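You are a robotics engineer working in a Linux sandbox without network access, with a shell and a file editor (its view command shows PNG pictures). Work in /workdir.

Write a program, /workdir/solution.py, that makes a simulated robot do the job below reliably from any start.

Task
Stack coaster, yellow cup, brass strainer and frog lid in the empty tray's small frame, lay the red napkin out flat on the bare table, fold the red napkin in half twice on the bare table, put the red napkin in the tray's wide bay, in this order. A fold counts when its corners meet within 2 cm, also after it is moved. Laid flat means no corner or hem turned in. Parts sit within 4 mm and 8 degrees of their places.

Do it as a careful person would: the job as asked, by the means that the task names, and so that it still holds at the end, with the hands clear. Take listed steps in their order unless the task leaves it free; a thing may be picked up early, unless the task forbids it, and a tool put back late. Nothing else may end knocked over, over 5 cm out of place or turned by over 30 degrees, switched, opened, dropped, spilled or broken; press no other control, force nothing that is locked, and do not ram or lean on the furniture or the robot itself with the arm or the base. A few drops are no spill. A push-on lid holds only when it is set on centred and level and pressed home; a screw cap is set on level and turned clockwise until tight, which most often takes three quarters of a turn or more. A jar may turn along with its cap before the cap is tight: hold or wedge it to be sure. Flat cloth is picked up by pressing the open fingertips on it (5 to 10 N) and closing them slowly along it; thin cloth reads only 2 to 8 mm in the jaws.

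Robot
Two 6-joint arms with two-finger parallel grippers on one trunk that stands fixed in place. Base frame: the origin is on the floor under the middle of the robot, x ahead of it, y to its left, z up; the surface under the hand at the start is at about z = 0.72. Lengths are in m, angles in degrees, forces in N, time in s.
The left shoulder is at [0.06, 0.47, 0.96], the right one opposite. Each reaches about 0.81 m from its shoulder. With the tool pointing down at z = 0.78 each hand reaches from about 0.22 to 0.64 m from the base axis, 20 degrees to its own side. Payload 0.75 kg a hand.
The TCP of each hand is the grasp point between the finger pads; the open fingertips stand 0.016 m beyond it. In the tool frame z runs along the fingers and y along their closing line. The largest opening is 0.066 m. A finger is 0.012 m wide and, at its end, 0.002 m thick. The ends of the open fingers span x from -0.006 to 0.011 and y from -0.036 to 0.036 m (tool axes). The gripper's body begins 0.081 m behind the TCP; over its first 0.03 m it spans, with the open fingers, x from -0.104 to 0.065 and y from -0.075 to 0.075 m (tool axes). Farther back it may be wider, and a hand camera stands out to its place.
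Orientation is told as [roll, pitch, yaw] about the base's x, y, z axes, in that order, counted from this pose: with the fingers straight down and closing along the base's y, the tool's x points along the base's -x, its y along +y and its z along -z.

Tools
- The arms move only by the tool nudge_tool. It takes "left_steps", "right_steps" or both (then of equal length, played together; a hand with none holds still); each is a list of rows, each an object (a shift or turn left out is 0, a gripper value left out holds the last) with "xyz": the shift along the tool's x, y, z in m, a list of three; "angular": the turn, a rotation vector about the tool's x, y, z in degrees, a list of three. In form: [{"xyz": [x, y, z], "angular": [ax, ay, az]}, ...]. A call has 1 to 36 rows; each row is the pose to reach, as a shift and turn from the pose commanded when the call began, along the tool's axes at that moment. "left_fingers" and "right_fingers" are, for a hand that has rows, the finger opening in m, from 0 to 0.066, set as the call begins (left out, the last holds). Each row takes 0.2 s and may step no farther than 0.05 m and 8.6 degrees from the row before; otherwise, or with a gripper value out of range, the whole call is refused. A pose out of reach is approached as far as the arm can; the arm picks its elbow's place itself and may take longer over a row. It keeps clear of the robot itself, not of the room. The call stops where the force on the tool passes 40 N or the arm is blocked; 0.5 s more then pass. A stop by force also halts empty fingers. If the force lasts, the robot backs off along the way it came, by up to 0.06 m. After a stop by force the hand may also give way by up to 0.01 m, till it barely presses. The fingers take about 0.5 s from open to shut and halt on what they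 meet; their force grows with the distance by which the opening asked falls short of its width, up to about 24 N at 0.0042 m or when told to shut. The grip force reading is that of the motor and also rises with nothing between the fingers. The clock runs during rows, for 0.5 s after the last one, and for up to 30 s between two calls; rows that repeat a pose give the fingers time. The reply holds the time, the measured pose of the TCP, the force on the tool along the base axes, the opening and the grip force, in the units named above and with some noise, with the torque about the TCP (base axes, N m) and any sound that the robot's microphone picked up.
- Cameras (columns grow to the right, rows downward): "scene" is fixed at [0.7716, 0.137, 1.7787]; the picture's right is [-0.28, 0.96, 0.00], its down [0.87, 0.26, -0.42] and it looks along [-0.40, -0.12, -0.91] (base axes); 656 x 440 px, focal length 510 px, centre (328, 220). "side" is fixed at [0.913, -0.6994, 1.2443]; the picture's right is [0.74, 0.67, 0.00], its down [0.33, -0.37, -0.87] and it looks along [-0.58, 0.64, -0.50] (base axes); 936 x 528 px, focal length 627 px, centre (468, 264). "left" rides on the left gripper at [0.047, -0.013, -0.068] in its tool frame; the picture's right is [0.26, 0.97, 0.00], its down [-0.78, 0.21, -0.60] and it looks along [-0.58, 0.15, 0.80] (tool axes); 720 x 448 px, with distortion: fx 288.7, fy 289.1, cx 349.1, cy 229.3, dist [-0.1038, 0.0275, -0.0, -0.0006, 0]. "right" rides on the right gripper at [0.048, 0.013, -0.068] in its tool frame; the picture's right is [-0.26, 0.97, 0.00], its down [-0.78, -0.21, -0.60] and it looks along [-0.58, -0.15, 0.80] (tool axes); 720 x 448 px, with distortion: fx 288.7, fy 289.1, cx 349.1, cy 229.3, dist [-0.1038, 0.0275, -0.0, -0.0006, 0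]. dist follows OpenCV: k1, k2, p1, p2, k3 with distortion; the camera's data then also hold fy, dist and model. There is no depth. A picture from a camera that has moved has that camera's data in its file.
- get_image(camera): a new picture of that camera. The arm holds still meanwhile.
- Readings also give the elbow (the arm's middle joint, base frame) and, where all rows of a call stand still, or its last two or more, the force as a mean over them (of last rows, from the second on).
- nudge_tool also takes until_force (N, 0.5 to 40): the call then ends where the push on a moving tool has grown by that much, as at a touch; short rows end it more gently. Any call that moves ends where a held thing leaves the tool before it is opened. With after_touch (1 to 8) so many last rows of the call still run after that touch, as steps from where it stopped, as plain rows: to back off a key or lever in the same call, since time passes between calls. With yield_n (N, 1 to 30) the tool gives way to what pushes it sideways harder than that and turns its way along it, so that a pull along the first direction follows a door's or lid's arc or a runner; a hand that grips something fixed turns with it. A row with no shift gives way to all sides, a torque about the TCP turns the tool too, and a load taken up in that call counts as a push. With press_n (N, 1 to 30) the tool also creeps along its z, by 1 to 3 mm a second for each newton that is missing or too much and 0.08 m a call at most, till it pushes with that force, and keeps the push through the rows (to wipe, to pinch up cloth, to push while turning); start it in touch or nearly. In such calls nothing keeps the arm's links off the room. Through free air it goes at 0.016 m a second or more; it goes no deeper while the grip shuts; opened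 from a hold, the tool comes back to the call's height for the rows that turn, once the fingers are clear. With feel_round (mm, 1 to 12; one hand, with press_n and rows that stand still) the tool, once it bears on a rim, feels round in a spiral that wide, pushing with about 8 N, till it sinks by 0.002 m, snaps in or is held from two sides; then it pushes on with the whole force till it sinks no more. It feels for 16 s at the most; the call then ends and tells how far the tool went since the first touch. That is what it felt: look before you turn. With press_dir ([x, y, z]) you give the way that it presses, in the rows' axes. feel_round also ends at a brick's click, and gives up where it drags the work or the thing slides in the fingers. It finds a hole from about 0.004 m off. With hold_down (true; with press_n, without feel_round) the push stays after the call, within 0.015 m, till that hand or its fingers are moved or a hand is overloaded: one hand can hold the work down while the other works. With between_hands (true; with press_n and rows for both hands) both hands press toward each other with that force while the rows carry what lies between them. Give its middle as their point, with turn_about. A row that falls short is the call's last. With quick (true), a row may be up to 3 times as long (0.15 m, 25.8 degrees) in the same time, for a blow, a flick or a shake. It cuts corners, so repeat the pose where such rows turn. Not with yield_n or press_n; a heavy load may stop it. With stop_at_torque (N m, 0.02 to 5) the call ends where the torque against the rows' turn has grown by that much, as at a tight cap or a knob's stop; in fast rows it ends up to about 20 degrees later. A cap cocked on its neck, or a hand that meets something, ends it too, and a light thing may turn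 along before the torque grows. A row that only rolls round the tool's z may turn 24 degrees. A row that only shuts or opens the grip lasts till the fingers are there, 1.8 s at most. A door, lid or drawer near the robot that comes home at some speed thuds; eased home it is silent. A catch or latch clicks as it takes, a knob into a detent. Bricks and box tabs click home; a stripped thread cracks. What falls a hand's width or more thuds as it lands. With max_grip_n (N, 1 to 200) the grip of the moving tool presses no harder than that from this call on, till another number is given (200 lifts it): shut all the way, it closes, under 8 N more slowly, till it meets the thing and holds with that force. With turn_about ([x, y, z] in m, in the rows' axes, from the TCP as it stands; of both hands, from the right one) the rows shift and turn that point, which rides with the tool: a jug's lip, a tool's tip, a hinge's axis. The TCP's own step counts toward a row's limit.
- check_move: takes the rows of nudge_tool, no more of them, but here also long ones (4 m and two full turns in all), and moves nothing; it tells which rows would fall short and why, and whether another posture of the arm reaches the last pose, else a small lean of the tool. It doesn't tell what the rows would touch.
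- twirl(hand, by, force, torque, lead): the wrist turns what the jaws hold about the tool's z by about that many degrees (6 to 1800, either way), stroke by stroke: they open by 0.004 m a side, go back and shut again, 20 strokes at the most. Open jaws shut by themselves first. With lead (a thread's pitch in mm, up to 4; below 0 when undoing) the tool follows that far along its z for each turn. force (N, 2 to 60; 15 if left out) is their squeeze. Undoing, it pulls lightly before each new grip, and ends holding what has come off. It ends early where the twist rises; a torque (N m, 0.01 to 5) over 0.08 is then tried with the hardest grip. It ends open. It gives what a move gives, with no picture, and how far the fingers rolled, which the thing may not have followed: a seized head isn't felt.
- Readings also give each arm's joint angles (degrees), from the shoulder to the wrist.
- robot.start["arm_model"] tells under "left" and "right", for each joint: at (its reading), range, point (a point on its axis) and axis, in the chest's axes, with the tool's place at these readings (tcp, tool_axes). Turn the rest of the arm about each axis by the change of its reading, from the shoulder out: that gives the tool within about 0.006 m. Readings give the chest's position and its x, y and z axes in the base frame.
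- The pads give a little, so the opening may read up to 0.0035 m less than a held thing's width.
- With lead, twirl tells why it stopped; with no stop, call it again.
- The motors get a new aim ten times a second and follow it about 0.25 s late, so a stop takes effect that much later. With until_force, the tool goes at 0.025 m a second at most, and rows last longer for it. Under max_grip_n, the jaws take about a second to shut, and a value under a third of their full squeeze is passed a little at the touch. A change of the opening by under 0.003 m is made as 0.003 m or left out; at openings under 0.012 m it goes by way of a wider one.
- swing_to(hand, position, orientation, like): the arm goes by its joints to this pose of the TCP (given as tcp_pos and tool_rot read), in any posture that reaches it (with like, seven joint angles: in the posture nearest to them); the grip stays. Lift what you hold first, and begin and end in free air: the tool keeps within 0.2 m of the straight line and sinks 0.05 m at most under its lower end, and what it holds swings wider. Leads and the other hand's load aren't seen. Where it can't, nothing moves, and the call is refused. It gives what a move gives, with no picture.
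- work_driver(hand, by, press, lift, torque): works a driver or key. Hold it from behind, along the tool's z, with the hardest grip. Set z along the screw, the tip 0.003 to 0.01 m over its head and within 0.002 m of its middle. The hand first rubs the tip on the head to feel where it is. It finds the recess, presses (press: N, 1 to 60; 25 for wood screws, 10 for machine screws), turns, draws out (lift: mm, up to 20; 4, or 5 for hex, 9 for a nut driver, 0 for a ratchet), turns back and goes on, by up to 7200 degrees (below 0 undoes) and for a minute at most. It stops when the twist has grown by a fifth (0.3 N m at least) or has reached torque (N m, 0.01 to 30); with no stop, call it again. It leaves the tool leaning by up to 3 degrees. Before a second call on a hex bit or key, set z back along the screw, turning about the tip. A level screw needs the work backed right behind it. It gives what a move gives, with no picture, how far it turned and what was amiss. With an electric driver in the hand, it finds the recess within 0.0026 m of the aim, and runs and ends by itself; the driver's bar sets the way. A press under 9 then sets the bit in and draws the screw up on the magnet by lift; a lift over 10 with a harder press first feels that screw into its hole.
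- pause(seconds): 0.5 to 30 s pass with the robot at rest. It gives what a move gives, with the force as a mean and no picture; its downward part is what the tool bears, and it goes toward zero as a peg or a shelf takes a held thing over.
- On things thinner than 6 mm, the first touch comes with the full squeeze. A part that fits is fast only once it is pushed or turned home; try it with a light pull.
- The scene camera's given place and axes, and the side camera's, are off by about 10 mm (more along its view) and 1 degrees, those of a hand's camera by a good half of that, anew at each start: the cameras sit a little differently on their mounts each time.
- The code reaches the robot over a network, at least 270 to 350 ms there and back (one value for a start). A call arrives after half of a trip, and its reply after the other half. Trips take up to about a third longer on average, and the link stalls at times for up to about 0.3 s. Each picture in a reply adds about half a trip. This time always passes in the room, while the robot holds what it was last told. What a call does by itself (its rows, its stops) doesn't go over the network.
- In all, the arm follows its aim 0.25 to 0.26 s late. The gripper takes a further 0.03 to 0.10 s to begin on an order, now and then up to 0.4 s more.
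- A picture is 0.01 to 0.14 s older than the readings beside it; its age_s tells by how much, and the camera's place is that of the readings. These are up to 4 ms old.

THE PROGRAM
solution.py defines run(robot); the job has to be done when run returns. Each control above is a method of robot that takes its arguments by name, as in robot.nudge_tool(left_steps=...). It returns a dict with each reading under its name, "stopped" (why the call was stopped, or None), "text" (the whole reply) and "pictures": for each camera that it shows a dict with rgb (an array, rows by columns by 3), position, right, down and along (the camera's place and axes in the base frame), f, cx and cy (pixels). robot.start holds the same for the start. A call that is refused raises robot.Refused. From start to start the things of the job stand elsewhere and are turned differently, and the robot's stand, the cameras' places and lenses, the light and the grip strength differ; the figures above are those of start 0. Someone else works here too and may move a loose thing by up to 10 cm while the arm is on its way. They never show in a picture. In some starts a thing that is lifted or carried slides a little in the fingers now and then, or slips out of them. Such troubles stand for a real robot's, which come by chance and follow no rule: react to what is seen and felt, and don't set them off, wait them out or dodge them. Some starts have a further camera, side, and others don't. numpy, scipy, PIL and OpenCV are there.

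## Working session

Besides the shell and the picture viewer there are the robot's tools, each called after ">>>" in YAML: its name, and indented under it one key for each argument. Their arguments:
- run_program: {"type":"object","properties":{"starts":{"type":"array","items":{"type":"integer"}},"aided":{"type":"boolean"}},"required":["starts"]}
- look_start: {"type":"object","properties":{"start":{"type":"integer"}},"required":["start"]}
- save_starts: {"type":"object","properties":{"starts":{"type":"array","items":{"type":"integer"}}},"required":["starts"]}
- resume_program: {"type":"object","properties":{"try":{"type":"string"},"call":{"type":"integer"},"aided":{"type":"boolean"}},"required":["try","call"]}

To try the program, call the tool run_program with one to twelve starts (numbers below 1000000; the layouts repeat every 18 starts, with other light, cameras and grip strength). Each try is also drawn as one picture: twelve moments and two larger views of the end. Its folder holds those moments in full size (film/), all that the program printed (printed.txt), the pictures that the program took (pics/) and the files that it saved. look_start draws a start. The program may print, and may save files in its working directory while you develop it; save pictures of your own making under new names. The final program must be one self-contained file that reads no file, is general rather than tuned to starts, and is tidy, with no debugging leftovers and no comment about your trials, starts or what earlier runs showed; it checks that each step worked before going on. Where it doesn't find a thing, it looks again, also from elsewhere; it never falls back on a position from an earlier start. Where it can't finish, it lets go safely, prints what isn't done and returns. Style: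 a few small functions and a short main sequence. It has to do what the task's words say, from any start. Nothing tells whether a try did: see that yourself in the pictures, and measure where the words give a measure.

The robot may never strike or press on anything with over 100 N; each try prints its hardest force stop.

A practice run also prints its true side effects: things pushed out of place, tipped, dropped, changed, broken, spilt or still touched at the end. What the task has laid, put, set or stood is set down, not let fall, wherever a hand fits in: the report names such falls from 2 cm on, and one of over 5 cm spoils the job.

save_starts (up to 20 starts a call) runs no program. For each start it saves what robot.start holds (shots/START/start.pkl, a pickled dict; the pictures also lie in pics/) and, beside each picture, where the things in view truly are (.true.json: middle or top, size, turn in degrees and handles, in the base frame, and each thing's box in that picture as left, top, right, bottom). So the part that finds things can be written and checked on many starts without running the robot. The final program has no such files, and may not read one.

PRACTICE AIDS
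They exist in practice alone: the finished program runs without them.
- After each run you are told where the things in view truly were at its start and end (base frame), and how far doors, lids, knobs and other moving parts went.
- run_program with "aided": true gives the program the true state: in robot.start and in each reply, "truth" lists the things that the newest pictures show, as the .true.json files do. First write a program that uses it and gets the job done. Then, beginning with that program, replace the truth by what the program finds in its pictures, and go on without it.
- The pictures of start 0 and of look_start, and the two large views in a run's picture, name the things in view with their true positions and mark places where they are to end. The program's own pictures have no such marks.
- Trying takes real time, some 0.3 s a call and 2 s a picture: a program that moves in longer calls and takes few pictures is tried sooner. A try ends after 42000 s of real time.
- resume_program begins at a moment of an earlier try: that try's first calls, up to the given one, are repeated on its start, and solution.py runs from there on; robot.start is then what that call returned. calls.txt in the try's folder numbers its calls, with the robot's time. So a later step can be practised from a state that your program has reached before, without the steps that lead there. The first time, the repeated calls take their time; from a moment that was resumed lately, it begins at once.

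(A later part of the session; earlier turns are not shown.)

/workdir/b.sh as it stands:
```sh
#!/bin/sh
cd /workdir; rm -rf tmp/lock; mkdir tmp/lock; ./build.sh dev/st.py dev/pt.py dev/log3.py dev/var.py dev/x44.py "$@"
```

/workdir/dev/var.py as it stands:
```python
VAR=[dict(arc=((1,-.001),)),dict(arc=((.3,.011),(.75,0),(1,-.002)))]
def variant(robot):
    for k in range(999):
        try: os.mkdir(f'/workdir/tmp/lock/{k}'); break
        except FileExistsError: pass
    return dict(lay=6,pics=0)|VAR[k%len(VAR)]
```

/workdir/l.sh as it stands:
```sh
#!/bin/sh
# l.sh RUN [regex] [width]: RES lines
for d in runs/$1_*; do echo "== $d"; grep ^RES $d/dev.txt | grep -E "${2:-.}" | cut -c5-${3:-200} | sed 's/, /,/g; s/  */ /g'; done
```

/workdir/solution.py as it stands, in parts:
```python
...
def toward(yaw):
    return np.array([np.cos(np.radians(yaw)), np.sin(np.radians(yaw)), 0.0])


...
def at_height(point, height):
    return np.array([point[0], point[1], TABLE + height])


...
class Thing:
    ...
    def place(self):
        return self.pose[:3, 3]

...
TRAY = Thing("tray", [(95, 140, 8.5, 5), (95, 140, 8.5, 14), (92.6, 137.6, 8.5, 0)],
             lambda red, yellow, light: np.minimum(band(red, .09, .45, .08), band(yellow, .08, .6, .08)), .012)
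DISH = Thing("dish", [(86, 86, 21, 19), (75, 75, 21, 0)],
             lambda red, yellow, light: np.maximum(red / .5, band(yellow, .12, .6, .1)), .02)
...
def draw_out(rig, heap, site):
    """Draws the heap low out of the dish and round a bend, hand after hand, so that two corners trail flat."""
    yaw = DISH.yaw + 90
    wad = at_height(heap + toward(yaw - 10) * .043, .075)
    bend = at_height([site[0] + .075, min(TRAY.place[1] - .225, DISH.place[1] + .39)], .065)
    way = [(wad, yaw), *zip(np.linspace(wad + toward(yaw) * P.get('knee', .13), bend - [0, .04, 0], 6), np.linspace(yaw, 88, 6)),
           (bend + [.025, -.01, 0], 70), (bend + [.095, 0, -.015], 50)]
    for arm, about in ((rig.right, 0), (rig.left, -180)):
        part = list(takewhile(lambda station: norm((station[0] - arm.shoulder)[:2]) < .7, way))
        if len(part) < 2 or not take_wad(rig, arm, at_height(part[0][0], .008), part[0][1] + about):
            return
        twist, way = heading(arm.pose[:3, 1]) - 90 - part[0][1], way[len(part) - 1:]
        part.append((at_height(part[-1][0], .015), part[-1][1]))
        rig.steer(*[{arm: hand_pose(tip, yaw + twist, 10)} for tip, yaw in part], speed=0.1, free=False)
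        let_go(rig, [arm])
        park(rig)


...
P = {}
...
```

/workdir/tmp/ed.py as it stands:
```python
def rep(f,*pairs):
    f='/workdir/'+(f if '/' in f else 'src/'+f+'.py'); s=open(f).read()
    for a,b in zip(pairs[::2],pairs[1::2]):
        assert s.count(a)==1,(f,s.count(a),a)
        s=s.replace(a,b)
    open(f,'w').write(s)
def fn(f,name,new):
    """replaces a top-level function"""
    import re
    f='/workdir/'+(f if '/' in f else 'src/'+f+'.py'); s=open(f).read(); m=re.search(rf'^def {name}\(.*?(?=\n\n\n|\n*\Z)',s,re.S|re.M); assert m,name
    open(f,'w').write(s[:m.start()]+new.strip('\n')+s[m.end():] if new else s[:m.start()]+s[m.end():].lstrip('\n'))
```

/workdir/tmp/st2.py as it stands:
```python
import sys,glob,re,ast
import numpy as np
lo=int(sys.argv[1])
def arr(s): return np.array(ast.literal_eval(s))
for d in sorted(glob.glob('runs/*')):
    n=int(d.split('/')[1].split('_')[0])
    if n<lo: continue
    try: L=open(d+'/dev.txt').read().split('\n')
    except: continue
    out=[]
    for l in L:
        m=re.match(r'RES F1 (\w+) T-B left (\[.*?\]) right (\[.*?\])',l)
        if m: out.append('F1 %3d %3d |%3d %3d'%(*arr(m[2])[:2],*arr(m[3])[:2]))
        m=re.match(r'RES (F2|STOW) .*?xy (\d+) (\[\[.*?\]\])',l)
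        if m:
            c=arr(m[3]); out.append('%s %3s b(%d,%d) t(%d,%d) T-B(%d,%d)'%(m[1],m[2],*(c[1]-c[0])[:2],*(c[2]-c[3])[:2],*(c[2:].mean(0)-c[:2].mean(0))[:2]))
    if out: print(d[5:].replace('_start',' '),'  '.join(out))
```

```bash
cd /workdir; for r in 222_start262 223_start275 227_start312 227_start315 225_start290 227_start319; do echo == $r; grep -E "^RES +(laid|grips|before|pinch |hang|down|F1|release|sweep|spread)" runs/$r/dev.txt | sed 's/, /,/g' | cut -c5-200; done; python3 - <<'E'
import cv2,numpy as np
ims=[[cv2.resize(cv2.imread(f'/workdir/runs/{r}/top0{k}.png'),(300,300)) for r in '222_start262 223_start275 227_start312 225_start290 225_start292'.split()] for k in (1,2)]
cv2.imwrite('/workdir/tmp/v.png',np.vstack([np.hstack(r) for r in ims]))
E
```

```text
== 222_start262
 sweep True r 0.0013 hd83 t10>83 [1,-4,-3] [[7,2,-3]]
 sweep True r 0.0016 hd-261 t10>99 [0,0,-3] [[10,2,-4]]
 sweep True l 0.0018 hd-3 t30>-3 [-2,0,-1] [[17,-9,-6]]
 spread [267. 256. 263. 275.] [383. 368.] [8,14,12,1] (0.91,0.739) 0.121 [0.0018,0.0014]
 release hd-45 t14>140 [13] [19,-9,-7] [262. 250. 262. 275.] [383. 358.]
laid [1,2,3,0] [270,270,259,275] [375,385] [4,3,1,7] (0.94,0.733)
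 grips [10 15] [0,242]
 before [-135,136,-135,124]
pinch [1.8,0.0] hand [-1,2] moved [15,-13,-9,-6] now [-119,124,-146,117]
 grips [ 5 15] [0,244]
 before [-110,133,-134,129]
pinch [2.2,2.1] hand [1,1] moved [20,-12,9,-7] now [-91,121,-126,122]
 hang T-B [[18,-4],[6,-6]] y [33,29,4,-2] x [-2,16,0,6] z [65,36,32,30] [243]
 down [ 0.317 -0.072] [[36,-5],[7,-8]] [241] ['hd-90 t35>-9','hd-269 t15>63'] [0.0022,0.0021]
F1 True T-B left [35,-5,5] right [7,-8,2]
== 223_start275
 sweep True r 0.0016 hd-256 t15>104 [1,-3,-2] [[10,3,-2]]
 sweep True l 0.0016 hd-3 t30>-3 [0,-2,-1] [[21,-5,-15]]
 spread [267. 252. 264. 269.] [383. 360.] [6,16,15,3] (0.91,0.736) 0.121 [0.0016,0.0012]
 release hd-45 t14>139 [6] [20,-7,-14] [262. 242. 263. 270.] [383. 349.]
laid [1,2,3,0] [269,261,264,270] [366,387] [7,1,3,6] (0.93,0.734)
 grips [15 15] [0,238]
 before [-136,133,-137,127]
pinch [1.2,1.6] hand [4,0] moved [21,0,8,-13] now [-119,129,-129,114]
 hang T-B [[31,24],[22,7]] y [2,26,-18,-11] x [-16,15,-10,12] z [38,30,37,45] [234]
 down [0.33  0.054] [[37,10],[4,3]] [235] ['hd-90 t16>-61','hd-269 t39>24'] [0.0012,0.0016]
F1 True T-B left [38,10,1] right [6,3,0]
== 227_start312
 sweep True r 0.0019 hd-259 t10>101 [2,1,-2] [[7,-1,-10]]
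 sweep True l 0.0024 hd-1 t30>-1 [-1,-2,0] [[17,-7,-12]]
 spread [265. 253. 267. 276.] [386. 364.] [2,23,17,1] (0.92,0.743) 0.121 [0.0024,0.0019]
 release hd-46 t17>131 [10] [17,-4,-17] [260. 243. 267. 278.] [386. 353.]
laid [1,2,3,0] [267,260,269,278] [371,388] [2,8,1,2] (0.92,0.733)
 grips [2,2,8,1] [15 15] [0,242]
 before [-132,135,-136,132]
pinch [2.2,1.9] hand [2,4] moved [28,-10,18,-10] now [-106,124,-122,119]
 hang T-B [[75,-6],[14,3]] y [19,13,-15,-12] x [1,76,-17,-3] z [41,46,32,34] [235]
 down [ 0.33 -0.01] [[27,-1],[1,1]] [235] ['hd-93 t42>-18','hd-267 t25>25'] [0.0019,0.0019]
F1 True T-B left [29,-1,2] right [1,1,4]
== 227_start315
 sweep True r 0.0015 hd81 t10>81 [-6,3,-2] [[11,-3,-10]]
 sweep True l 0.0017 hd-14 t30>-14 [4,2,-4] [[8,-1,-13]]
 spread [242. 255. 269. 272.] [385. 348.] [6,23,16,3] (0.87,0.745) 0.121 [0.0017,0.0015]
 release hd-45 t14>139 [12] [10,-1,-18] [238. 246. 269. 274.] [384. 339.]
laid [1,2,3,0] [259,258,269,274] [362,386] [11,8,3,6] (0.88,0.748)
 grips [6,11,8,3] [-5 15] [0,240]
 before [-125,133,-131,138]
pinch [1.7,0.0] hand [1,2] moved [19,-9,5,3] now [-107,123,-127,139]
 before [-107,122,-130,137]
pinch [1.7,1.7] hand [3] moved [-4,2,15,-7] now [-111,124,-118,126]
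 hang T-B [[36,19],[35,4]] y [4,23,-8,-4] x [-14,22,-25,10] z [43,31,32,31] [243]
 down [ 0.317 -0.078] [[21,9],[8,15]] [247] ['hd-90 t37>7','hd-270 t15>63'] [0.0017,0.0017]
F1 True T-B left [21,9,0] right [9,15,5]
== 225_start290
 sweep True r 0.0017 hd84 t35>84 [7,-5,-2] [[12,2,-3]]
 sweep True l 0.0017 hd5 t35>5 [-1,-1,-2] [[17,0,-17]]
 spread [257. 262. 266. 273.] [387. 361.] [9,29,15,6] (0.91,0.749) 0.121 [0.0017,0.0017]
 release hd-44 t13>140 [13] [10,2,-25] [248. 248. 265. 274.] [387. 344.]
laid [1,2,3,0] [272,265,272,274] [375,391] [10,3,6,8] (0.95,0.731)
 grips [8,10,3,6] [15 15] [0,240]
 before [-137,135,-137,135]
pinch [2.3,0.0] hand [2,9] moved [29,-28,-6,-7] now [-110,105,-152,119]
 grips [8,7,2,5] [15 15] [0,232]
 before [-92,134,-137,134]
pinch [2.0,0.0] hand [3,4] moved [28,1,-7,-7] now [-67,132,-149,122]
 grips [7,6,3,5] [15 15] [0,224]
 before [-71,134,-137,132]
pinch [2.3,0.0] hand [3,2] moved [25,4,-10,-6] now [-49,135,-150,123]
 grips [7,4,2,5] [15 15] [0,227]
 before [-53,136,-136,135]
pinch [2.6,1.7] hand [4,1] moved [19,-9,10,-13] now [-38,123,-128,121]
 hang T-B [[46,-8],[17,-16]] y [46,38,13,-3] x [-24,22,4,21] z [114,31,28,33] [227]
 down [0.37  0.054] [[117,-1],[2,-22]] [228] ['hd-90 t18>-51','hd-269 t37>25'] [0.0026,0.0017]
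F1 True T-B left [107,-7,5] right [1,-21,2]
== 227_start319
 sweep True r 0.0018 hd-265 t40>95 [0,0,-3] [[12,-1,-5]]
 sweep True l 0.0018 hd-4 t35>-4 [0,-2,-1] [[16,2,-7]]
 spread [263. 262. 256. 266.] [382. 358.] [1,13,13,8] (0.88,0.739) 0.121 [0.0018,0.0016]
 release hd-45 t16>136 [7] [18,1,-8] [257. 256. 257. 266.] [381. 350.]
laid [1,2,3,0] [267,259,262,266] [361,384] [1,7,8,1] (0.91,0.732)
 grips [1,1,7,8] [-15  20] [0,239]
 before [-131,136,-132,130]
pinch [1.4,1.8] hand [-2,4] moved [8,-14,17,-5] now [-121,124,-119,120]
 hang T-B [[10,13],[30,10]] y [-9,4,-17,-7] x [-4,6,-13,17] z [29,27,33,36] [254]
 down [0.33 0.12] [[8,9],[5,11]] [251] ['hd-91 t39>23','hd-269 t41>30'] [0.0014,0.0018]
F1 True T-B left [8,9,4] right [5,12,8]
```

View /workdir/tmp/v.png

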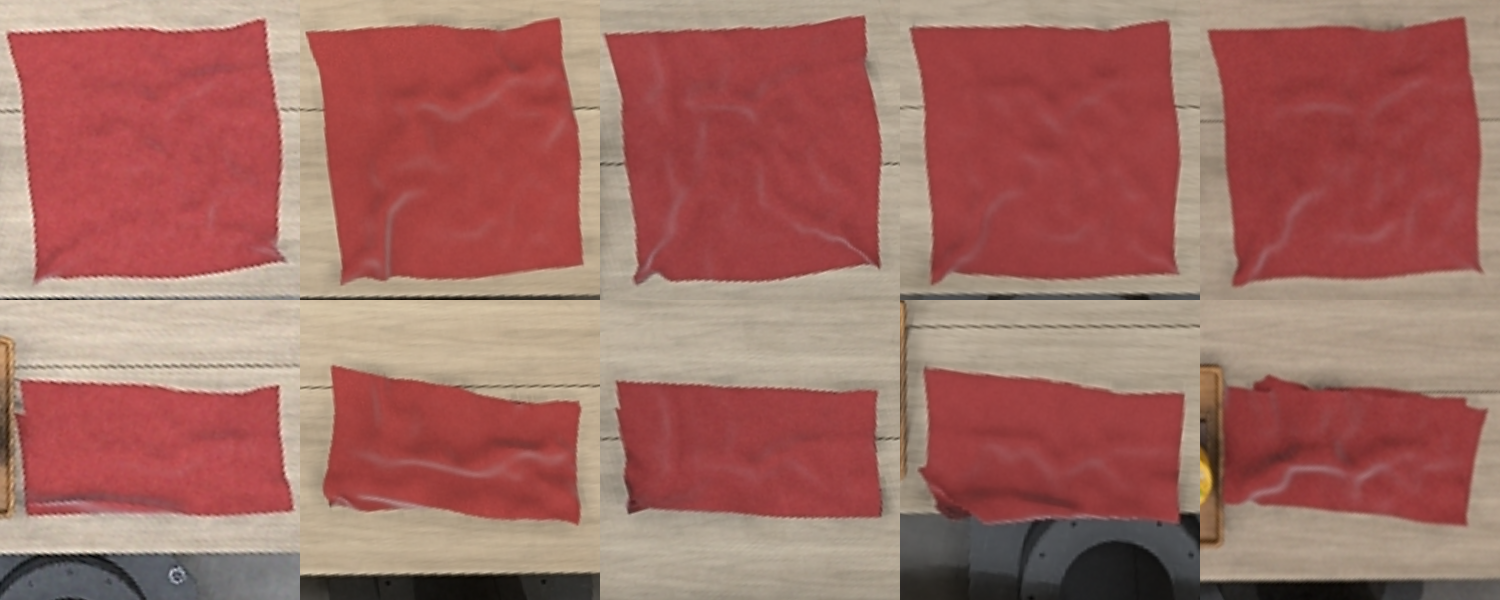

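```bash
cd /workdir/tmp; python3 - <<'E'
from ed import *
rep('g_lay','''    yaw = DISH.yaw + 90
    wad = at_height(heap + toward(yaw - 10) * .043, .075)
    bend = at_height([site[0] + .075, min(TRAY.place[1] - .225, DISH.place[1] + .39)], .065)
    way = [(wad, yaw), *zip(np.linspace(wad + toward(yaw) * P.get('knee', .13), bend - [0, .04, 0], 6), np.linspace(yaw, 88, 6)),
''','''    yaw, y = DISH.yaw + 90, min(TRAY.place[1] - .225, DISH.place[1] + .39)
    wad = at_height(heap + toward(yaw - 10) * .043, .075)
    out = wad + toward(max(yaw, 70)) * .13
    bend = at_height([max(site[0] + .075, out[0] + out[1] + .04 - y), y], .065)
    way = [(wad, yaw), *zip(np.linspace(out, bend - [0, .04, 0], 6), np.linspace(yaw, 88, 6)),
''')
E
cd ..; sed -i '1s/.*/VAR=[dict()]/' dev/var.py; ./b.sh; python3 -c "
import ast;ast.parse(open('solution.py').read())"; head -30 tmp/dry3.py; cp -r src bak/src_230; df -h /workdir | tail -1
```

```text
2286 solution.py
import sys,os; sys.path.insert(0,'tmp')
import lib
from dry import *
class FO:
    def __init__(s,*a): pass
    def squared(s,p,w): return at_height(p,0)
def show(P):
    z=P[:3,2]; return f'hd{heading(P[:3,1])-90:.0f} t{np.degrees(np.arccos(min(1,-z[2]))):.0f}>{heading(z):.0f}'
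CUR={}; OUT=[]
def dbg(n,*a):
    if n in('pinched','slide','far','carry'): OUT.append((a[0] if n=='carry' else n)[:3]+' '+CUR['r'].stat()+(str([show(x.pose) for x in CUR['r'].arms]) if os.environ.get('S') else ' '+show(a[1].pose) if n=='pinched' or n=='slide' and not OUT[-1].startswith('sli') else ''))
class FV:
    clear=np.ones((9,9)); project=lambda s,p:[1,1]
Dry.look=lambda s,a=None:FV()
lib.ear_length=lambda v:.03; lib.Outline=FO; lib.DBG=dbg
def rect(x0,x1,y0,y1): return np.array([[x0,y1,TABLE],[x0,y0,TABLE],[x1,y0,TABLE],[x1,y1,TABLE]])
lib.P.update(eval(os.environ.get('P','{}')))
for n in map(int,sys.argv[1:] or range(18)):
    r=CUR['r']=Dry(n); OUT.clear()
    for p in PARTS: p.put(seat(p)); mark(r.room,p)
    try:
        park(r); r.reset(); e=min(draw_ends(r),key=lambda t:t[0])[1]; c=rect(e[0],e[0]+.138,e[1]-.138,e[1]+.138); OUT.append(str(e[:2]))
        class O: corners=lambda:c
        lib.overview=lambda *a:O
        end=take_end(r,1,.025,.037,6,0); turn_over(r,end); OUT.append('off '+r.stat()); y=r.right.tip[1]-.008; park(r); OUT.append('\n    y%.3f'%y); r.reset()
        y=min(y,TRAY.place[1]-.285)
        class O:
            corners=lambda:rect(e[0],e[0]+.138,y-.138,y); fills=lambda *a:True
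        lib.overview=lambda *a:O; stow(r); OUT.append('off '+r.stat())
    except Trouble as e: OUT.append(str(e)+r.stat())
/dev/vda        252G   16G   66G  20% /
```

```bash
cd /workdir; timeout 300 python3 tmp/dry3.py 9 2 2>&1 | cut -c1-700
```

```text
9 [ 0.305 -0.073] | pin hd-90 t45>-84 | sli hd-39 t55>108 | sli | sli | sli | far | far | far | far | off | 
    y0.036 | pin hd-270 t12>25 | sli hd19 t50>-109 | sli | sli | sli | up | lay | lay | lay | off
2 [0.373 0.042] | pin hd-90 t21>-74 | sli hd-22 t54>107 | sli | sli | sli | far | far | far | far | off | 
    y0.070 | pin hd90 t23>62 | sli hd24 t58>-106 | sli | sli | sli | up | lay | lay | lay | off
```

>>> run_program:
  starts: [324,326,327,328,331,332,333,334,335,336,340,349]
  aided: true

```text
start 324: the program ran to its end; ended at 742 s after 428 calls; force stops 0; side effects: none; picture: runs/230_start324/film.png
truly, at the start (base frame, m): wooden coaster middle [0.597, 0.286, 0.728], turned 164.0 degrees; yellow guest cup middle [0.587, 0.156, 0.745], turned 103.0 degrees; brass strainer middle [0.428, 0.124, 0.736], turned 94.0 degrees; frog lid middle [0.366, 0.035, 0.737], turned -45.0 degrees; red napkin middle [0.399, -0.296, 0.738], its own corners [[0.318, -0.227, 0.749], [0.323, -0.365, 0.748], [0.481, -0.365, 0.725], [0.466, -0.215, 0.73]], 31% lying open; bare table top [0.493, 0.04, 0.72], turned -90.0 degrees; tray's wide bay top [0.385, 0.364, 0.726], turned -90.0 degrees; guest tray middle [0.385, 0.32, 0.728], turned -90.0 degrees; bamboo dish middle [0.402, -0.296, 0.731], turned -86.0 degrees; spare wooden slat middle [0.691, 0.385, 0.886], turned -90.0 degrees; white tea cup middle [0.702, 0.458, 0.872], turned 145.0 degrees
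truly, at the end (base frame, m): wooden coaster middle [0.386, 0.226, 0.734], turned -90.0 degrees; yellow guest cup middle [0.387, 0.226, 0.765], turned 68.0 degrees; brass strainer middle [0.386, 0.227, 0.784], turned 101.0 degrees; frog lid middle [0.387, 0.228, 0.811], turned 4.0 degrees; red napkin middle [0.398, 0.359, 0.73], its own corners [[0.457, 0.435, 0.727], [0.46, 0.423, 0.727], [0.454, 0.432, 0.729], [0.458, 0.436, 0.728]], 27% lying open; bare table top [0.493, 0.04, 0.72], turned -90.0 degrees; tray's wide bay top [0.385, 0.365, 0.726], turned -90.0 degrees; guest tray middle [0.385, 0.321, 0.728], turned -90.0 degrees; bamboo dish middle [0.402, -0.296, 0.731], turned -86.0 degrees
truly, parts that move: tea scale tare button slides from 0 (shut) to 2 (open) mm: -0 at the start, -0 to -0 on the way, -0 at the end

start 326: the program ran to its end; ended at 795 s after 415 calls; force stops 0; side effects: none; picture: runs/230_start326/film.png
truly, at the start (base frame, m): wooden coaster middle [0.743, 0.305, 0.728], turned 52.0 degrees; yellow guest cup middle [0.667, 0.168, 0.745], turned 3.0 degrees; brass strainer middle [0.491, 0.064, 0.736], turned -88.0 degrees; frog lid middle [0.484, 0.175, 0.737], turned -159.0 degrees; red napkin middle [0.527, -0.272, 0.738], its own corners [[0.443, -0.208, 0.749], [0.455, -0.345, 0.748], [0.613, -0.337, 0.725], [0.591, -0.188, 0.73]], 31% lying open; bare table top [0.593, 0.09, 0.72], turned -90.0 degrees; tray's wide bay top [0.485, 0.414, 0.726], turned -90.0 degrees; bamboo dish middle [0.53, -0.273, 0.731], turned -83.0 degrees
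truly, at the end (base frame, m): wooden coaster middle [0.485, 0.276, 0.734], turned -90.0 degrees; yellow guest cup middle [0.486, 0.276, 0.765], turned -30.0 degrees; brass strainer middle [0.485, 0.276, 0.784], turned -69.0 degrees; frog lid middle [0.484, 0.276, 0.811], turned -127.0 degrees; red napkin middle [0.493, 0.422, 0.731], its own corners [[0.563, 0.488, 0.73], [0.561, 0.478, 0.729], [0.574, 0.465, 0.737], [0.574, 0.469, 0.737]], 28% lying open; bare table top [0.593, 0.09, 0.72], turned -90.0 degrees; tray's wide bay top [0.485, 0.414, 0.726], turned -90.0 degrees; guest tray middle [0.485, 0.37, 0.728], turned -90.0 degrees
truly, parts that move: tea scale tare button slides from 0 (shut) to 2 (open) mm: -0 at the start, -0 to -0 on the way, -0 at the end

start 327: the program ran to its end; ended at 977 s after 525 calls; force stops 1, the hardest at 40 N; side effects: none; picture: runs/230_start327/film.png
truly, at the start (base frame, m): wooden coaster middle [0.629, 0.334, 0.728], turned -34.0 degrees; yellow guest cup middle [0.627, 0.224, 0.745], turned -83.0 degrees; brass strainer middle [0.566, 0.04, 0.736], turned 46.0 degrees; frog lid middle [0.452, 0.105, 0.737], turned -124.0 degrees; red napkin middle [0.468, -0.21, 0.738], its own corners [[0.384, -0.147, 0.749], [0.396, -0.284, 0.748], [0.555, -0.275, 0.725], [0.531, -0.126, 0.73]], 31% lying open; bare table top [0.543, 0.09, 0.72], turned -90.0 degrees; tray's wide bay top [0.435, 0.414, 0.726], turned -90.0 degrees; guest tray middle [0.435, 0.37, 0.728], turned -90.0 degrees; bamboo dish middle [0.471, -0.211, 0.731], turned -82.0 degrees
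truly, at the end (base frame, m): wooden coaster middle [0.433, 0.276, 0.734], turned 90.0 degrees; yellow guest cup middle [0.435, 0.343, 0.753], turned -10.0 degrees; brass strainer middle [0.44, 0.364, 0.751], turned 167.0 degrees; red napkin middle [0.444, 0.358, 0.751], its own corners [[0.503, 0.287, 0.733], [0.508, 0.257, 0.726], [0.499, 0.48, 0.73], [0.508, 0.464, 0.727]], 36% lying open; bare table top [0.543, 0.09, 0.72], turned -90.0 degrees; tray's wide bay top [0.434, 0.414, 0.726], turned -90.0 degrees; guest tray middle [0.434, 0.37, 0.728], turned -90.0 degrees; bamboo dish middle [0.471, -0.211, 0.731], turned -82.0 degrees
truly, parts that move: tea scale tare button slides from 0 (shut) to 2 (open) mm: -0 at the start, -0 to -0 on the way, -0 at the end

start 328: the program ran to its end; ended at 665 s after 368 calls; force stops 0; side effects: none; picture: runs/230_start328/film.png
truly, at the start (base frame, m): wooden coaster middle [0.579, 0.25, 0.728], turned 118.0 degrees; yellow guest cup middle [0.596, 0.135, 0.745], turned -98.0 degrees; brass strainer middle [0.511, 0.093, 0.736], turned 33.0 degrees; frog lid middle [0.367, -0.012, 0.737], turned 26.0 degrees; red napkin middle [0.424, -0.329, 0.738], its own corners [[0.364, -0.242, 0.749], [0.333, -0.376, 0.748], [0.486, -0.417, 0.725], [0.511, -0.268, 0.73]], 31% lying open; bare table top [0.493, 0.04, 0.72], turned -90.0 degrees; tray's wide bay top [0.385, 0.364, 0.726], turned -90.0 degrees; bamboo dish middle [0.427, -0.33, 0.731], turned -101.0 degrees; guest tray middle [0.385, 0.32, 0.728], turned -90.0 degrees
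truly, at the end (base frame, m): wooden coaster middle [0.386, 0.225, 0.734], turned 90.0 degrees; yellow guest cup middle [0.387, 0.226, 0.765], turned -144.0 degrees; brass strainer middle [0.387, 0.227, 0.784], turned 175.0 degrees; frog lid middle [0.386, 0.227, 0.811], turned 78.0 degrees; red napkin middle [0.397, 0.38, 0.734], its own corners [[0.472, 0.441, 0.728], [0.474, 0.427, 0.731], [0.47, 0.431, 0.736], [0.469, 0.43, 0.732]], 25% lying open; bare table top [0.493, 0.04, 0.72], turned -90.0 degrees; tray's wide bay top [0.385, 0.364, 0.726], turned -90.0 degrees; guest tray middle [0.385, 0.32, 0.728], turned -90.0 degrees; bamboo dish middle [0.427, -0.33, 0.731], turned -101.0 degrees
truly, parts that move: tea scale tare button slides from 0 (shut) to 2 (open) mm: -0 at the start, -0 to -0 on the way, -0 at the end

start 331: the program ran to its end; ended at 799 s after 416 calls; force stops 0; side effects: none; picture: runs/230_start331/film.png
truly, at the start (base frame, m): wooden coaster middle [0.594, 0.277, 0.728], turned -64.0 degrees; yellow guest cup middle [0.617, 0.148, 0.745], turned 167.0 degrees; brass strainer middle [0.501, 0.061, 0.736], turned 85.0 degrees; frog lid middle [0.324, 0.02, 0.737], turned 76.0 degrees; red napkin middle [0.499, -0.266, 0.738], its own corners [[0.482, -0.162, 0.749], [0.396, -0.269, 0.748], [0.516, -0.373, 0.725], [0.603, -0.25, 0.73]], 31% lying open; bare table top [0.493, 0.04, 0.72], turned -90.0 degrees; tray's wide bay top [0.385, 0.364, 0.726], turned -90.0 degrees; bamboo dish middle [0.5, -0.269, 0.731], turned -127.0 degrees; purple-banded tea cup middle [0.665, 0.535, 0.876], turned 171.0 degrees; wood-grain tea cup middle [0.711, 0.613, 0.87], turned 170.0 degrees
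truly, at the end (base frame, m): wooden coaster middle [0.387, 0.224, 0.734], turned 90.0 degrees; yellow guest cup middle [0.386, 0.225, 0.765], turned 133.0 degrees; brass strainer middle [0.386, 0.225, 0.784], turned 91.0 degrees; frog lid middle [0.385, 0.224, 0.811], turned 129.0 degrees; red napkin middle [0.397, 0.355, 0.73], its own corners [[0.453, 0.428, 0.727], [0.442, 0.407, 0.727], [0.468, 0.418, 0.732], [0.468, 0.428, 0.727]], 28% lying open; bare table top [0.493, 0.04, 0.72], turned -90.0 degrees; tray's wide bay top [0.385, 0.363, 0.726], turned -90.0 degrees; guest tray middle [0.385, 0.319, 0.728], turned -90.0 degrees; bamboo dish middle [0.5, -0.269, 0.731], turned -126.0 degrees
truly, parts that move: tea scale tare button slides from 0 (shut) to 2 (open) mm: -0 at the start, -0 to -0 on the way, -0 at the end

start 332: the program ran to its end; ended at 737 s after 415 calls; force stops 0; side effects: none; picture: runs/230_start332/film.png
truly, at the start (base frame, m): wooden coaster middle [0.657, 0.248, 0.728], turned 128.0 degrees; yellow guest cup middle [0.572, 0.064, 0.745], turned -68.0 degrees; brass strainer middle [0.431, 0.086, 0.736], turned 15.0 degrees; frog lid middle [0.372, -0.037, 0.737], turned 28.0 degrees; red napkin middle [0.461, -0.353, 0.738], its own corners [[0.388, -0.277, 0.749], [0.378, -0.414, 0.748], [0.536, -0.43, 0.725], [0.537, -0.28, 0.73]], 31% lying open; bare table top [0.493, 0.04, 0.72], turned -90.0 degrees; tray's wide bay top [0.385, 0.364, 0.726], turned -90.0 degrees; guest tray middle [0.385, 0.32, 0.728], turned -90.0 degrees; bamboo dish middle [0.464, -0.354, 0.731], turned -92.0 degrees; spare wooden slat middle [0.691, 0.385, 0.886], turned -90.0 degrees
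truly, at the end (base frame, m): wooden coaster middle [0.384, 0.226, 0.734], turned -91.0 degrees; yellow guest cup middle [0.385, 0.226, 0.765], turned -27.0 degrees; brass strainer middle [0.383, 0.226, 0.784], turned 27.0 degrees; frog lid middle [0.384, 0.226, 0.811], turned 132.0 degrees; red napkin middle [0.402, 0.357, 0.73], its own corners [[0.461, 0.433, 0.73], [0.461, 0.426, 0.729], [0.46, 0.428, 0.736], [0.461, 0.435, 0.733]], 28% lying open; bare table top [0.493, 0.04, 0.72], turned -90.0 degrees; tray's wide bay top [0.385, 0.364, 0.726], turned -90.0 degrees; guest tray middle [0.385, 0.32, 0.728], turned -90.0 degrees; bamboo dish middle [0.464, -0.354, 0.731], turned -92.0 degrees
truly, parts that move: tea scale tare button slides from 0 (shut) to 2 (open) mm: -0 at the start, -0 to -0 on the way, -0 at the end

start 333: the program ran to its end; ended at 328 s after 164 calls; force stops 0; side effects: none; picture: runs/230_start333/film.png
truly, at the start (base frame, m): wooden coaster middle [0.688, 0.188, 0.728], turned -2.0 degrees; yellow guest cup middle [0.61, -0.067, 0.745], turned -25.0 degrees; brass strainer middle [0.486, -0.085, 0.736], turned -78.0 degrees; frog lid middle [0.357, -0.051, 0.737], turned 148.0 degrees; red napkin middle [0.455, -0.385, 0.738], its own corners [[0.391, -0.301, 0.749], [0.366, -0.436, 0.748], [0.521, -0.471, 0.725], [0.539, -0.322, 0.73]], 32% lying open; bare table top [0.493, -0.06, 0.72], turned -90.0 degrees; tray's wide bay top [0.385, 0.264, 0.726], turned -90.0 degrees; guest tray middle [0.385, 0.22, 0.728], turned -90.0 degrees; bamboo dish middle [0.458, -0.387, 0.731], turned -98.0 degrees; spare wooden slat middle [0.691, 0.285, 0.886], turned -90.0 degrees; white-rimmed tasting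 cup middle [0.795, 0.053, 0.754], turned -160.0 degrees; white tea cup middle [0.702, 0.358, 0.872], turned 145.0 degrees
truly, at the end (base frame, m): wooden coaster middle [0.384, 0.125, 0.734], turned 91.0 degrees; yellow guest cup middle [0.384, 0.125, 0.765], turned 10.0 degrees; brass strainer middle [0.384, 0.124, 0.784], turned -30.0 degrees; frog lid middle [0.445, 0.052, 0.733], turned 109.0 degrees; red napkin middle [0.455, -0.385, 0.738], its own corners [[0.391, -0.301, 0.749], [0.366, -0.436, 0.748], [0.521, -0.471, 0.725], [0.539, -0.322, 0.73]], 32% lying open; bare table top [0.493, -0.06, 0.72], turned -90.0 degrees; tray's wide bay top [0.385, 0.264, 0.726], turned -90.0 degrees; guest tray middle [0.385, 0.22, 0.728], turned -90.0 degrees; bamboo dish middle [0.458, -0.387, 0.731], turned -98.0 degrees
truly, parts that move: tea scale tare button slides from 0 (shut) to 2 (open) mm: -0 at the start, -0 to -0 on the way, -0 at the end

start 334: the program ran to its end; ended at 677 s after 373 calls; force stops 0; side effects: none; picture: runs/230_start334/film.png
truly, at the start (base frame, m): wooden coaster middle [0.609, 0.159, 0.728], turned -112.0 degrees; yellow guest cup middle [0.548, 0.054, 0.745], turned -56.0 degrees; brass strainer middle [0.45, -0.07, 0.736], turned -137.0 degrees; frog lid middle [0.358, -0.062, 0.737], turned 112.0 degrees; red napkin middle [0.438, -0.402, 0.738], its own corners [[0.39, -0.308, 0.749], [0.342, -0.437, 0.748], [0.489, -0.497, 0.725], [0.532, -0.353, 0.73]], 31% lying open; bare table top [0.493, -0.06, 0.72], turned -90.0 degrees; tray's wide bay top [0.385, 0.264, 0.726], turned -90.0 degrees; bamboo dish middle [0.441, -0.404, 0.731], turned -108.0 degrees; guest tray middle [0.385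, 0.22, 0.728], turned -90.0 degrees; box lid middle [0.62, -0.63, 0.806], turned -85.0 degrees; gift box middle [0.62, -0.63, 0.768], turned -85.0 degrees; tea serving jug middle [0.813, -0.369, 0.764], turned -130.0 degrees; spare wooden slat middle [0.691, 0.285, 0.886], turned -90.0 degrees
truly, at the end (base frame, m): wooden coaster middle [0.387, 0.126, 0.734], turned -90.0 degrees; yellow guest cup middle [0.387, 0.127, 0.765], turned -88.0 degrees; brass strainer middle [0.386, 0.126, 0.784], turned -155.0 degrees; frog lid middle [0.386, 0.126, 0.811], turned 100.0 degrees; red napkin middle [0.396, 0.261, 0.734], its own corners [[0.461, 0.33, 0.727], [0.458, 0.323, 0.727], [0.468, 0.3, 0.734], [0.468, 0.314, 0.728]], 25% lying open; bare table top [0.493, -0.06, 0.72], turned -90.0 degrees; tray's wide bay top [0.386, 0.263, 0.726], turned -90.0 degrees; guest tray middle [0.386, 0.219, 0.728], turned -90.0 degrees; bamboo dish middle [0.441, -0.404, 0.731], turned -108.0 degrees

start 335: the program ran to its end; ended at 650 s after 338 calls; force stops 0; side effects: none; picture: runs/230_start335/film.png
truly, at the start (base frame, m): wooden coaster middle [0.56, 0.356, 0.728], turned -164.0 degrees; yellow guest cup middle [0.623, 0.19, 0.745], turned 65.0 degrees; brass strainer middle [0.452, 0.204, 0.736], turned 111.0 degrees; frog lid middle [0.376, 0.208, 0.737], turned -87.0 degrees; red napkin middle [0.473, -0.171, 0.738], its own corners [[0.427, -0.076, 0.749], [0.376, -0.204, 0.748], [0.52, -0.268, 0.725], [0.568, -0.125, 0.73]], 31% lying open; bare table top [0.493, 0.14, 0.72], turned -90.0 degrees; tray's wide bay top [0.385, 0.464, 0.726], turned -90.0 degrees; bamboo dish middle [0.475, -0.173, 0.731], turned -110.0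 degrees; guest tray middle [0.385, 0.42, 0.728], turned -90.0 degrees; spare wooden slat middle [0.692, 0.485, 0.886], turned -90.0 degrees; white tea cup middle [0.702, 0.558, 0.872], turned 145.0 degrees; purple-banded tea cup middle [0.665, 0.635, 0.876], turned 171.0 degrees
truly, at the end (base frame, m): wooden coaster middle [0.384, 0.326, 0.734], turned -90.0 degrees; yellow guest cup middle [0.384, 0.325, 0.765], turned 28.0 degrees; brass strainer middle [0.385, 0.324, 0.784], turned 121.0 degrees; frog lid middle [0.384, 0.324, 0.811], turned -51.0 degrees; red napkin middle [0.401, 0.463, 0.731], its own corners [[0.468, 0.538, 0.728], [0.466, 0.534, 0.727], [0.467, 0.518, 0.741], [0.469, 0.519, 0.73]], 26% lying open; bare table top [0.493, 0.14, 0.72], turned -90.0 degrees; tray's wide bay top [0.385, 0.464, 0.726], turned -90.0 degrees; guest tray middle [0.385, 0.42, 0.728], turned -90.0 degrees; bamboo dish middle [0.475, -0.173, 0.731], turned -110.0 degrees
truly, parts that move: tea scale tare button slides from 0 (shut) to 2 (open) mm: -0 at the start, -0 to -0 on the way, -0 at the end

start 336: the program ran to its end; ended at 668 s after 344 calls; force stops 0; side effects: none; picture: runs/230_start336/film.png
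truly, at the start (base frame, m): wooden coaster middle [0.642, 0.348, 0.728], turned 148.0 degrees; yellow guest cup middle [0.649, 0.216, 0.745], turned 34.0 degrees; brass strainer middle [0.412, 0.226, 0.736], turned 47.0 degrees; frog lid middle [0.557, 0.168, 0.737], turned 86.0 degrees; red napkin middle [0.606, -0.19, 0.738], its own corners [[0.508, -0.15, 0.749], [0.556, -0.28, 0.748], [0.706, -0.231, 0.725], [0.646, -0.093, 0.73]], 32% lying open; bare table top [0.593, 0.14, 0.72], turned -90.0 degrees; tray's wide bay top [0.485, 0.464, 0.726], turned -90.0 degrees; guest tray middle [0.485, 0.42, 0.728], turned -90.0 degrees; bamboo dish middle [0.609, -0.19, 0.731], turned -68.0 degrees; spare wooden slat middle [0.792, 0.485, 0.886], turned -90.0 degrees
truly, at the end (base frame, m): wooden coaster middle [0.487, 0.324, 0.734], turned -90.0 degrees; yellow guest cup middle [0.485, 0.324, 0.765], turned 67.0 degrees; brass strainer middle [0.484, 0.325, 0.784], turned 64.0 degrees; frog lid middle [0.484, 0.325, 0.811], turned 158.0 degrees; red napkin middle [0.488, -0.003, 0.727], its own corners [[0.498, 0.189, 0.721], [0.32, -0.018, 0.692], [0.481, -0.168, 0.733], [0.615, 0.016, 0.721]], 74% lying open; bare table top [0.593, 0.14, 0.72], turned -90.0 degrees; tray's wide bay top [0.485, 0.464, 0.726], turned -90.0 degrees; bamboo dish middle [0.609, -0.19, 0.731], turned -68.0 degrees; box lid middle [0.72, -0.43, 0.806], turned -85.0 degrees; gift box middle [0.72, -0.43, 0.768], turned -85.0 degrees; tea serving jug middle [0.913, -0.169, 0.764], turned -130.0 degrees; black tasting cup middle [0.924, -0.03, 0.756], turned 125.0 degrees
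truly, parts that move: tea scale tare button slides from 0 (shut) to 2 (open) mm: -0 at the start, -0 to -0 on the way, -0 at the end

start 340: the program ran to its end; ended at 490 s after 260 calls; force stops 0; side effects: guest napkin is still touched; picture: runs/230_start340/film.png
truly, at the start (base frame, m): wooden coaster middle [0.504, 0.226, 0.728], turned 80.0 degrees; yellow guest cup middle [0.518, -0.031, 0.745], turned -127.0 degrees; brass strainer middle [0.461, 0.059, 0.736], turned -8.0 degrees; frog lid middle [0.292, 0.017, 0.737], turned 68.0 degrees; red napkin middle [0.444, -0.344, 0.738], its own corners [[0.369, -0.27, 0.749], [0.364, -0.408, 0.748], [0.522, -0.419, 0.725], [0.518, -0.268, 0.73]], 31% lying open; bare table top [0.443, -0.01, 0.72], turned -90.0 degrees; tray's wide bay top [0.335, 0.314, 0.726], turned -90.0 degrees; bamboo dish middle [0.447, -0.345, 0.731], turned -90.0 degrees; guest tray middle [0.335, 0.27, 0.728], turned -90.0 degrees; box lid middle [0.57, -0.58, 0.806], turned -85.0 degrees; spare wooden slat middle [0.641, 0.335, 0.886], turned -90.0 degrees; gift box middle [0.57, -0.58, 0.768], turned -85.0 degrees
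truly, at the end (base frame, m): wooden coaster middle [0.336, 0.175, 0.734], turned 90.0 degrees; yellow guest cup middle [0.335, 0.174, 0.765], turned -157.0 degrees; brass strainer middle [0.335, 0.175, 0.784], turned -7.0 degrees; frog lid middle [0.335, 0.175, 0.811], turned 124.0 degrees; red napkin middle [0.364, -0.076, 0.734], its own corners [[0.433, 0.063, 0.727], [0.42, 0.06, 0.724], [0.408, -0.202, 0.786], [0.404, -0.199, 0.792]], 44% lying open; bare table top [0.443, -0.01, 0.72], turned -90.0 degrees; tray's wide bay top [0.335, 0.314, 0.726], turned -90.0 degrees; bamboo dish middle [0.447, -0.345, 0.731], turned -90.0 degrees; black tasting cup middle [0.774, -0.18, 0.756], turned 125.0 degrees; tea serving jug middle [0.763, -0.319, 0.764], turned -130.0 degrees; wooden tea tray middle [0.765, -0.035, 0.73], turned -91.0 degrees; gift box middle [0.57, -0.58, 0.768], turned -85.0 degrees; box lid middle [0.57, -0.58, 0.806], turned -85.0 degrees; guest tray middle [0.335, 0.27, 0.728], turned -90.0 degrees; white-rimmed tasting cup middle [0.745, 0.103, 0.754], turned -160.0 degrees
truly, parts that move: tea scale tare button slides from 0 (shut) to 2 (open) mm: -0 at the start, -0 to -0 on the way, -0 at the end

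start 349: the program ran to its end; ended at 746 s after 415 calls; force stops 0; side effects: none; picture: runs/230_start349/film.png
truly, at the start (base frame, m): wooden coaster middle [0.594, 0.277, 0.728], turned -64.0 degrees; yellow guest cup middle [0.617, 0.148, 0.745], turned 167.0 degrees; brass strainer middle [0.501, 0.061, 0.736], turned 85.0 degrees; frog lid middle [0.324, 0.02, 0.737], turned 76.0 degrees; red napkin middle [0.499, -0.266, 0.738], its own corners [[0.482, -0.162, 0.749], [0.396, -0.269, 0.748], [0.516, -0.373, 0.725], [0.603, -0.25, 0.73]], 31% lying open; bare table top [0.493, 0.04, 0.72], turned -90.0 degrees; tray's wide bay top [0.385, 0.364, 0.726], turned -90.0 degrees; bamboo dish middle [0.5, -0.269, 0.731], turned -127.0 degrees; purple-banded tea cup middle [0.665, 0.535, 0.876], turned 171.0 degrees; wood-grain tea cup middle [0.711, 0.613, 0.87], turned 170.0 degrees
truly, at the end (base frame, m): wooden coaster middle [0.384, 0.225, 0.734], turned -90.0 degrees; yellow guest cup middle [0.384, 0.226, 0.765], turned 118.0 degrees; brass strainer middle [0.384, 0.226, 0.784], turned 91.0 degrees; frog lid middle [0.384, 0.227, 0.811], turned 127.0 degrees; red napkin middle [0.394, 0.368, 0.73], its own corners [[0.446, 0.447, 0.727], [0.453, 0.432, 0.727], [0.452, 0.438, 0.733], [0.454, 0.445, 0.727]], 28% lying open; bare table top [0.493, 0.04, 0.72], turned -90.0 degrees; tray's wide bay top [0.385, 0.363, 0.726], turned -90.0 degrees; guest tray middle [0.385, 0.319, 0.728], turned -90.0 degrees; bamboo dish middle [0.5, -0.269, 0.731], turned -127.0 degrees
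truly, parts that move: tea scale tare button slides from 0 (shut) to 2 (open) mm: -0 at the start, -0 to -0 on the way, -0 at the end
```

```bash
cd /workdir; python3 tmp/st2.py 230; python3 tmp/st12.py 230; ./l.sh 230 'Trouble|Error|laid|heap' 200
```

```text
230 324 F1   7   5 |  3   7  F2  19 b(6,7) t(-11,5) T-B(8,8)  STOW  13 b(-3,13) t(4,4) T-B(-2,5)
230 326 F1   6  16 |  9  14  F2  18 b(2,14) t(1,-1) T-B(15,0)  STOW  25 b(2,10) t(0,4) T-B(12,-16)
230 327 F1  -4  40 |  7  25  F2 108 b(-24,34) t(-31,72) T-B(13,-47)  STOW 223 b(-4,30) t(8,-16) T-B(-2,200)
230 328 F1   6  16 |  5  16  F2  18 b(5,15) t(-7,3) T-B(13,-3)  STOW  14 b(-2,14) t(-1,-1) T-B(-3,-3)
230 331 F1  20  19 |  5   9  F2  45 b(21,19) t(-12,15) T-B(27,9)  STOW  33 b(11,21) t(0,10) T-B(20,5)
230 332 F1  10   7 |  9  13  F2  18 b(8,7) t(-13,10) T-B(7,5)  STOW   9 b(0,8) t(1,8) T-B(0,2)
230 334 F1  18   3 |-15  36  F2  24 b(18,1) t(-6,11) T-B(10,-6)  STOW  30 b(3,7) t(0,14) T-B(8,-19)
230 335 F1   5  10 |  2  11  F2  18 b(5,9) t(-11,4) T-B(7,-9)  STOW  20 b(3,4) t(2,1) T-B(0,-17)
230 340 F1  13   6 |  9  11
230 349 F1   5  15 |  7  11  F2  15 b(5,11) t(-7,8) T-B(7,4)  STOW  16 b(-7,16) t(2,8) T-B(3,2)
230 324 [41,24,98,43] sep [84, 93, 97, 95] jumpL [-1  1] R [0 0] T-B [8 8]
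230 326 [40,23,95,43] sep [75, 78, 82, 81] jumpL [0 1] R [1 0] T-B [16  0]
230 327 [42,25,98,43] sep [86, 88, 91, 84] jumpL [0 0] R [1 1] T-B [ 14 -47]
230 328 [40,25,101,43] sep [89, 90, 95, 91] jumpL [-1  0] R [0 0] T-B [13 -3]
230 331 [41,23,103,43] sep [88, 88, 94, 90] jumpL [ 0 -1] R [0 0] T-B [28  9]
230 332 [41,22,103,43] sep [93, 92, 96, 91] jumpL [-1 -2] R [ 2 -1] T-B [8 6]
230 334 [41,23,95,43] sep [72, 68, 72, 68] jumpL [-1  0] R [0 0] T-B [10 -6]
230 335 [45,25,98,43] sep [84, 84, 89, 85] jumpL [0 0] R [ 1 -2] T-B [  7 -10]
230 349 [43,25,100,43] sep [88, 94, 98, 97] jumpL [-1  1] R [-1  2] T-B [7 4]
== runs/230_start324
heap [[107,182,3],[3,31,2],[143,-96,1],[203,51,24]] (0.45,0.757)
laid [1,2,3,0] [269,266,269,276] [373,390] [10,1,5,3] (0.96,0.732)
state laid 257
== runs/230_start326
heap [[132,145,1],[-8,96,1],[194,-83,1],[200,133,1]] (0.47,0.773)
laid [1,2,3,0] [266,267,269,270] [369,389] [3,7,3,2] (0.92,0.732)
state laid 238
== runs/230_start327
heap [[104,89,3],[-3,51,1],[150,-107,1],[220,96,3]] (0.41,0.772)
laid [1,2,3,0] [265,252,271,262] [357,385] [7,9,7,6] (0.88,0.738)
state laid 295
Trouble the napkin has come unfolded
== runs/230_start328
heap [[77,120,3],[11,-35,2],[129,-128,1],[234,44,12]] (0.44,0.757)
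laid [1,2,3,0] [269,269,274,274] [378,390] [6,6,5,4] (0.94,0.73)
state laid 192
== runs/230_start331
heap [[91,82,3],[109,-68,1],[232,-112,1],[256,78,10]] (0.4,0.764)
laid [1,2,3,0] [256,264,265,272] [361,386] [1,6,4,1] (0.92,0.738)
state laid 243
== runs/230_start332
heap [[57,51,3],[11,-32,1],[134,-143,1],[162,81,1]] (0.36,0.759)
laid [1,2,3,0] [268,270,271,270] [377,386] [2,7,1,9] (0.94,0.731)
state laid 229
== runs/230_start333
Trouble cannot find the lid
== runs/230_start334
heap [[166,123,1],[11,-3,1],[182,-84,1],[158,87,1]] (0.38,0.757)
laid [1,2,3,0] [270,267,243,248] [338,386] [3,8,27,1] (0.95,0.747)
state laid 220
== runs/230_start335
heap [[222,116,1],[16,-9,1],[217,-95,1],[217,124,12]] (0.44,0.757)
laid [1,2,3,0] [268,257,266,269] [364,386] [6,10,9,1] (0.92,0.731)
state laid 197
== runs/230_start336
heap [[151,83,1],[-3,-43,2],[244,-52,1],[228,107,7]] (0.51,0.756)
lay_out Trouble the napkin does not lie flat
Trouble the napkin does not lie flat
== runs/230_start340
heap [[105,172,2],[9,18,1],[166,-78,1],[153,136,1]] (0.4,0.767)
laid [1,2,3,0] [264,264,268,273] [371,385] [1,9,5,5] (0.94,0.733)
state laid 189
fold_again Trouble no clear way for the arms
Trouble no clear way for the arms
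== runs/230_start349
heap [[168,69,1],[79,-24,1],[226,-99,1],[257,84,9]] (0.35,0.767)
laid [1,2,3,0] [270,257,270,273] [368,388] [1,10,5,1] (0.91,0.733)
state laid 258
```

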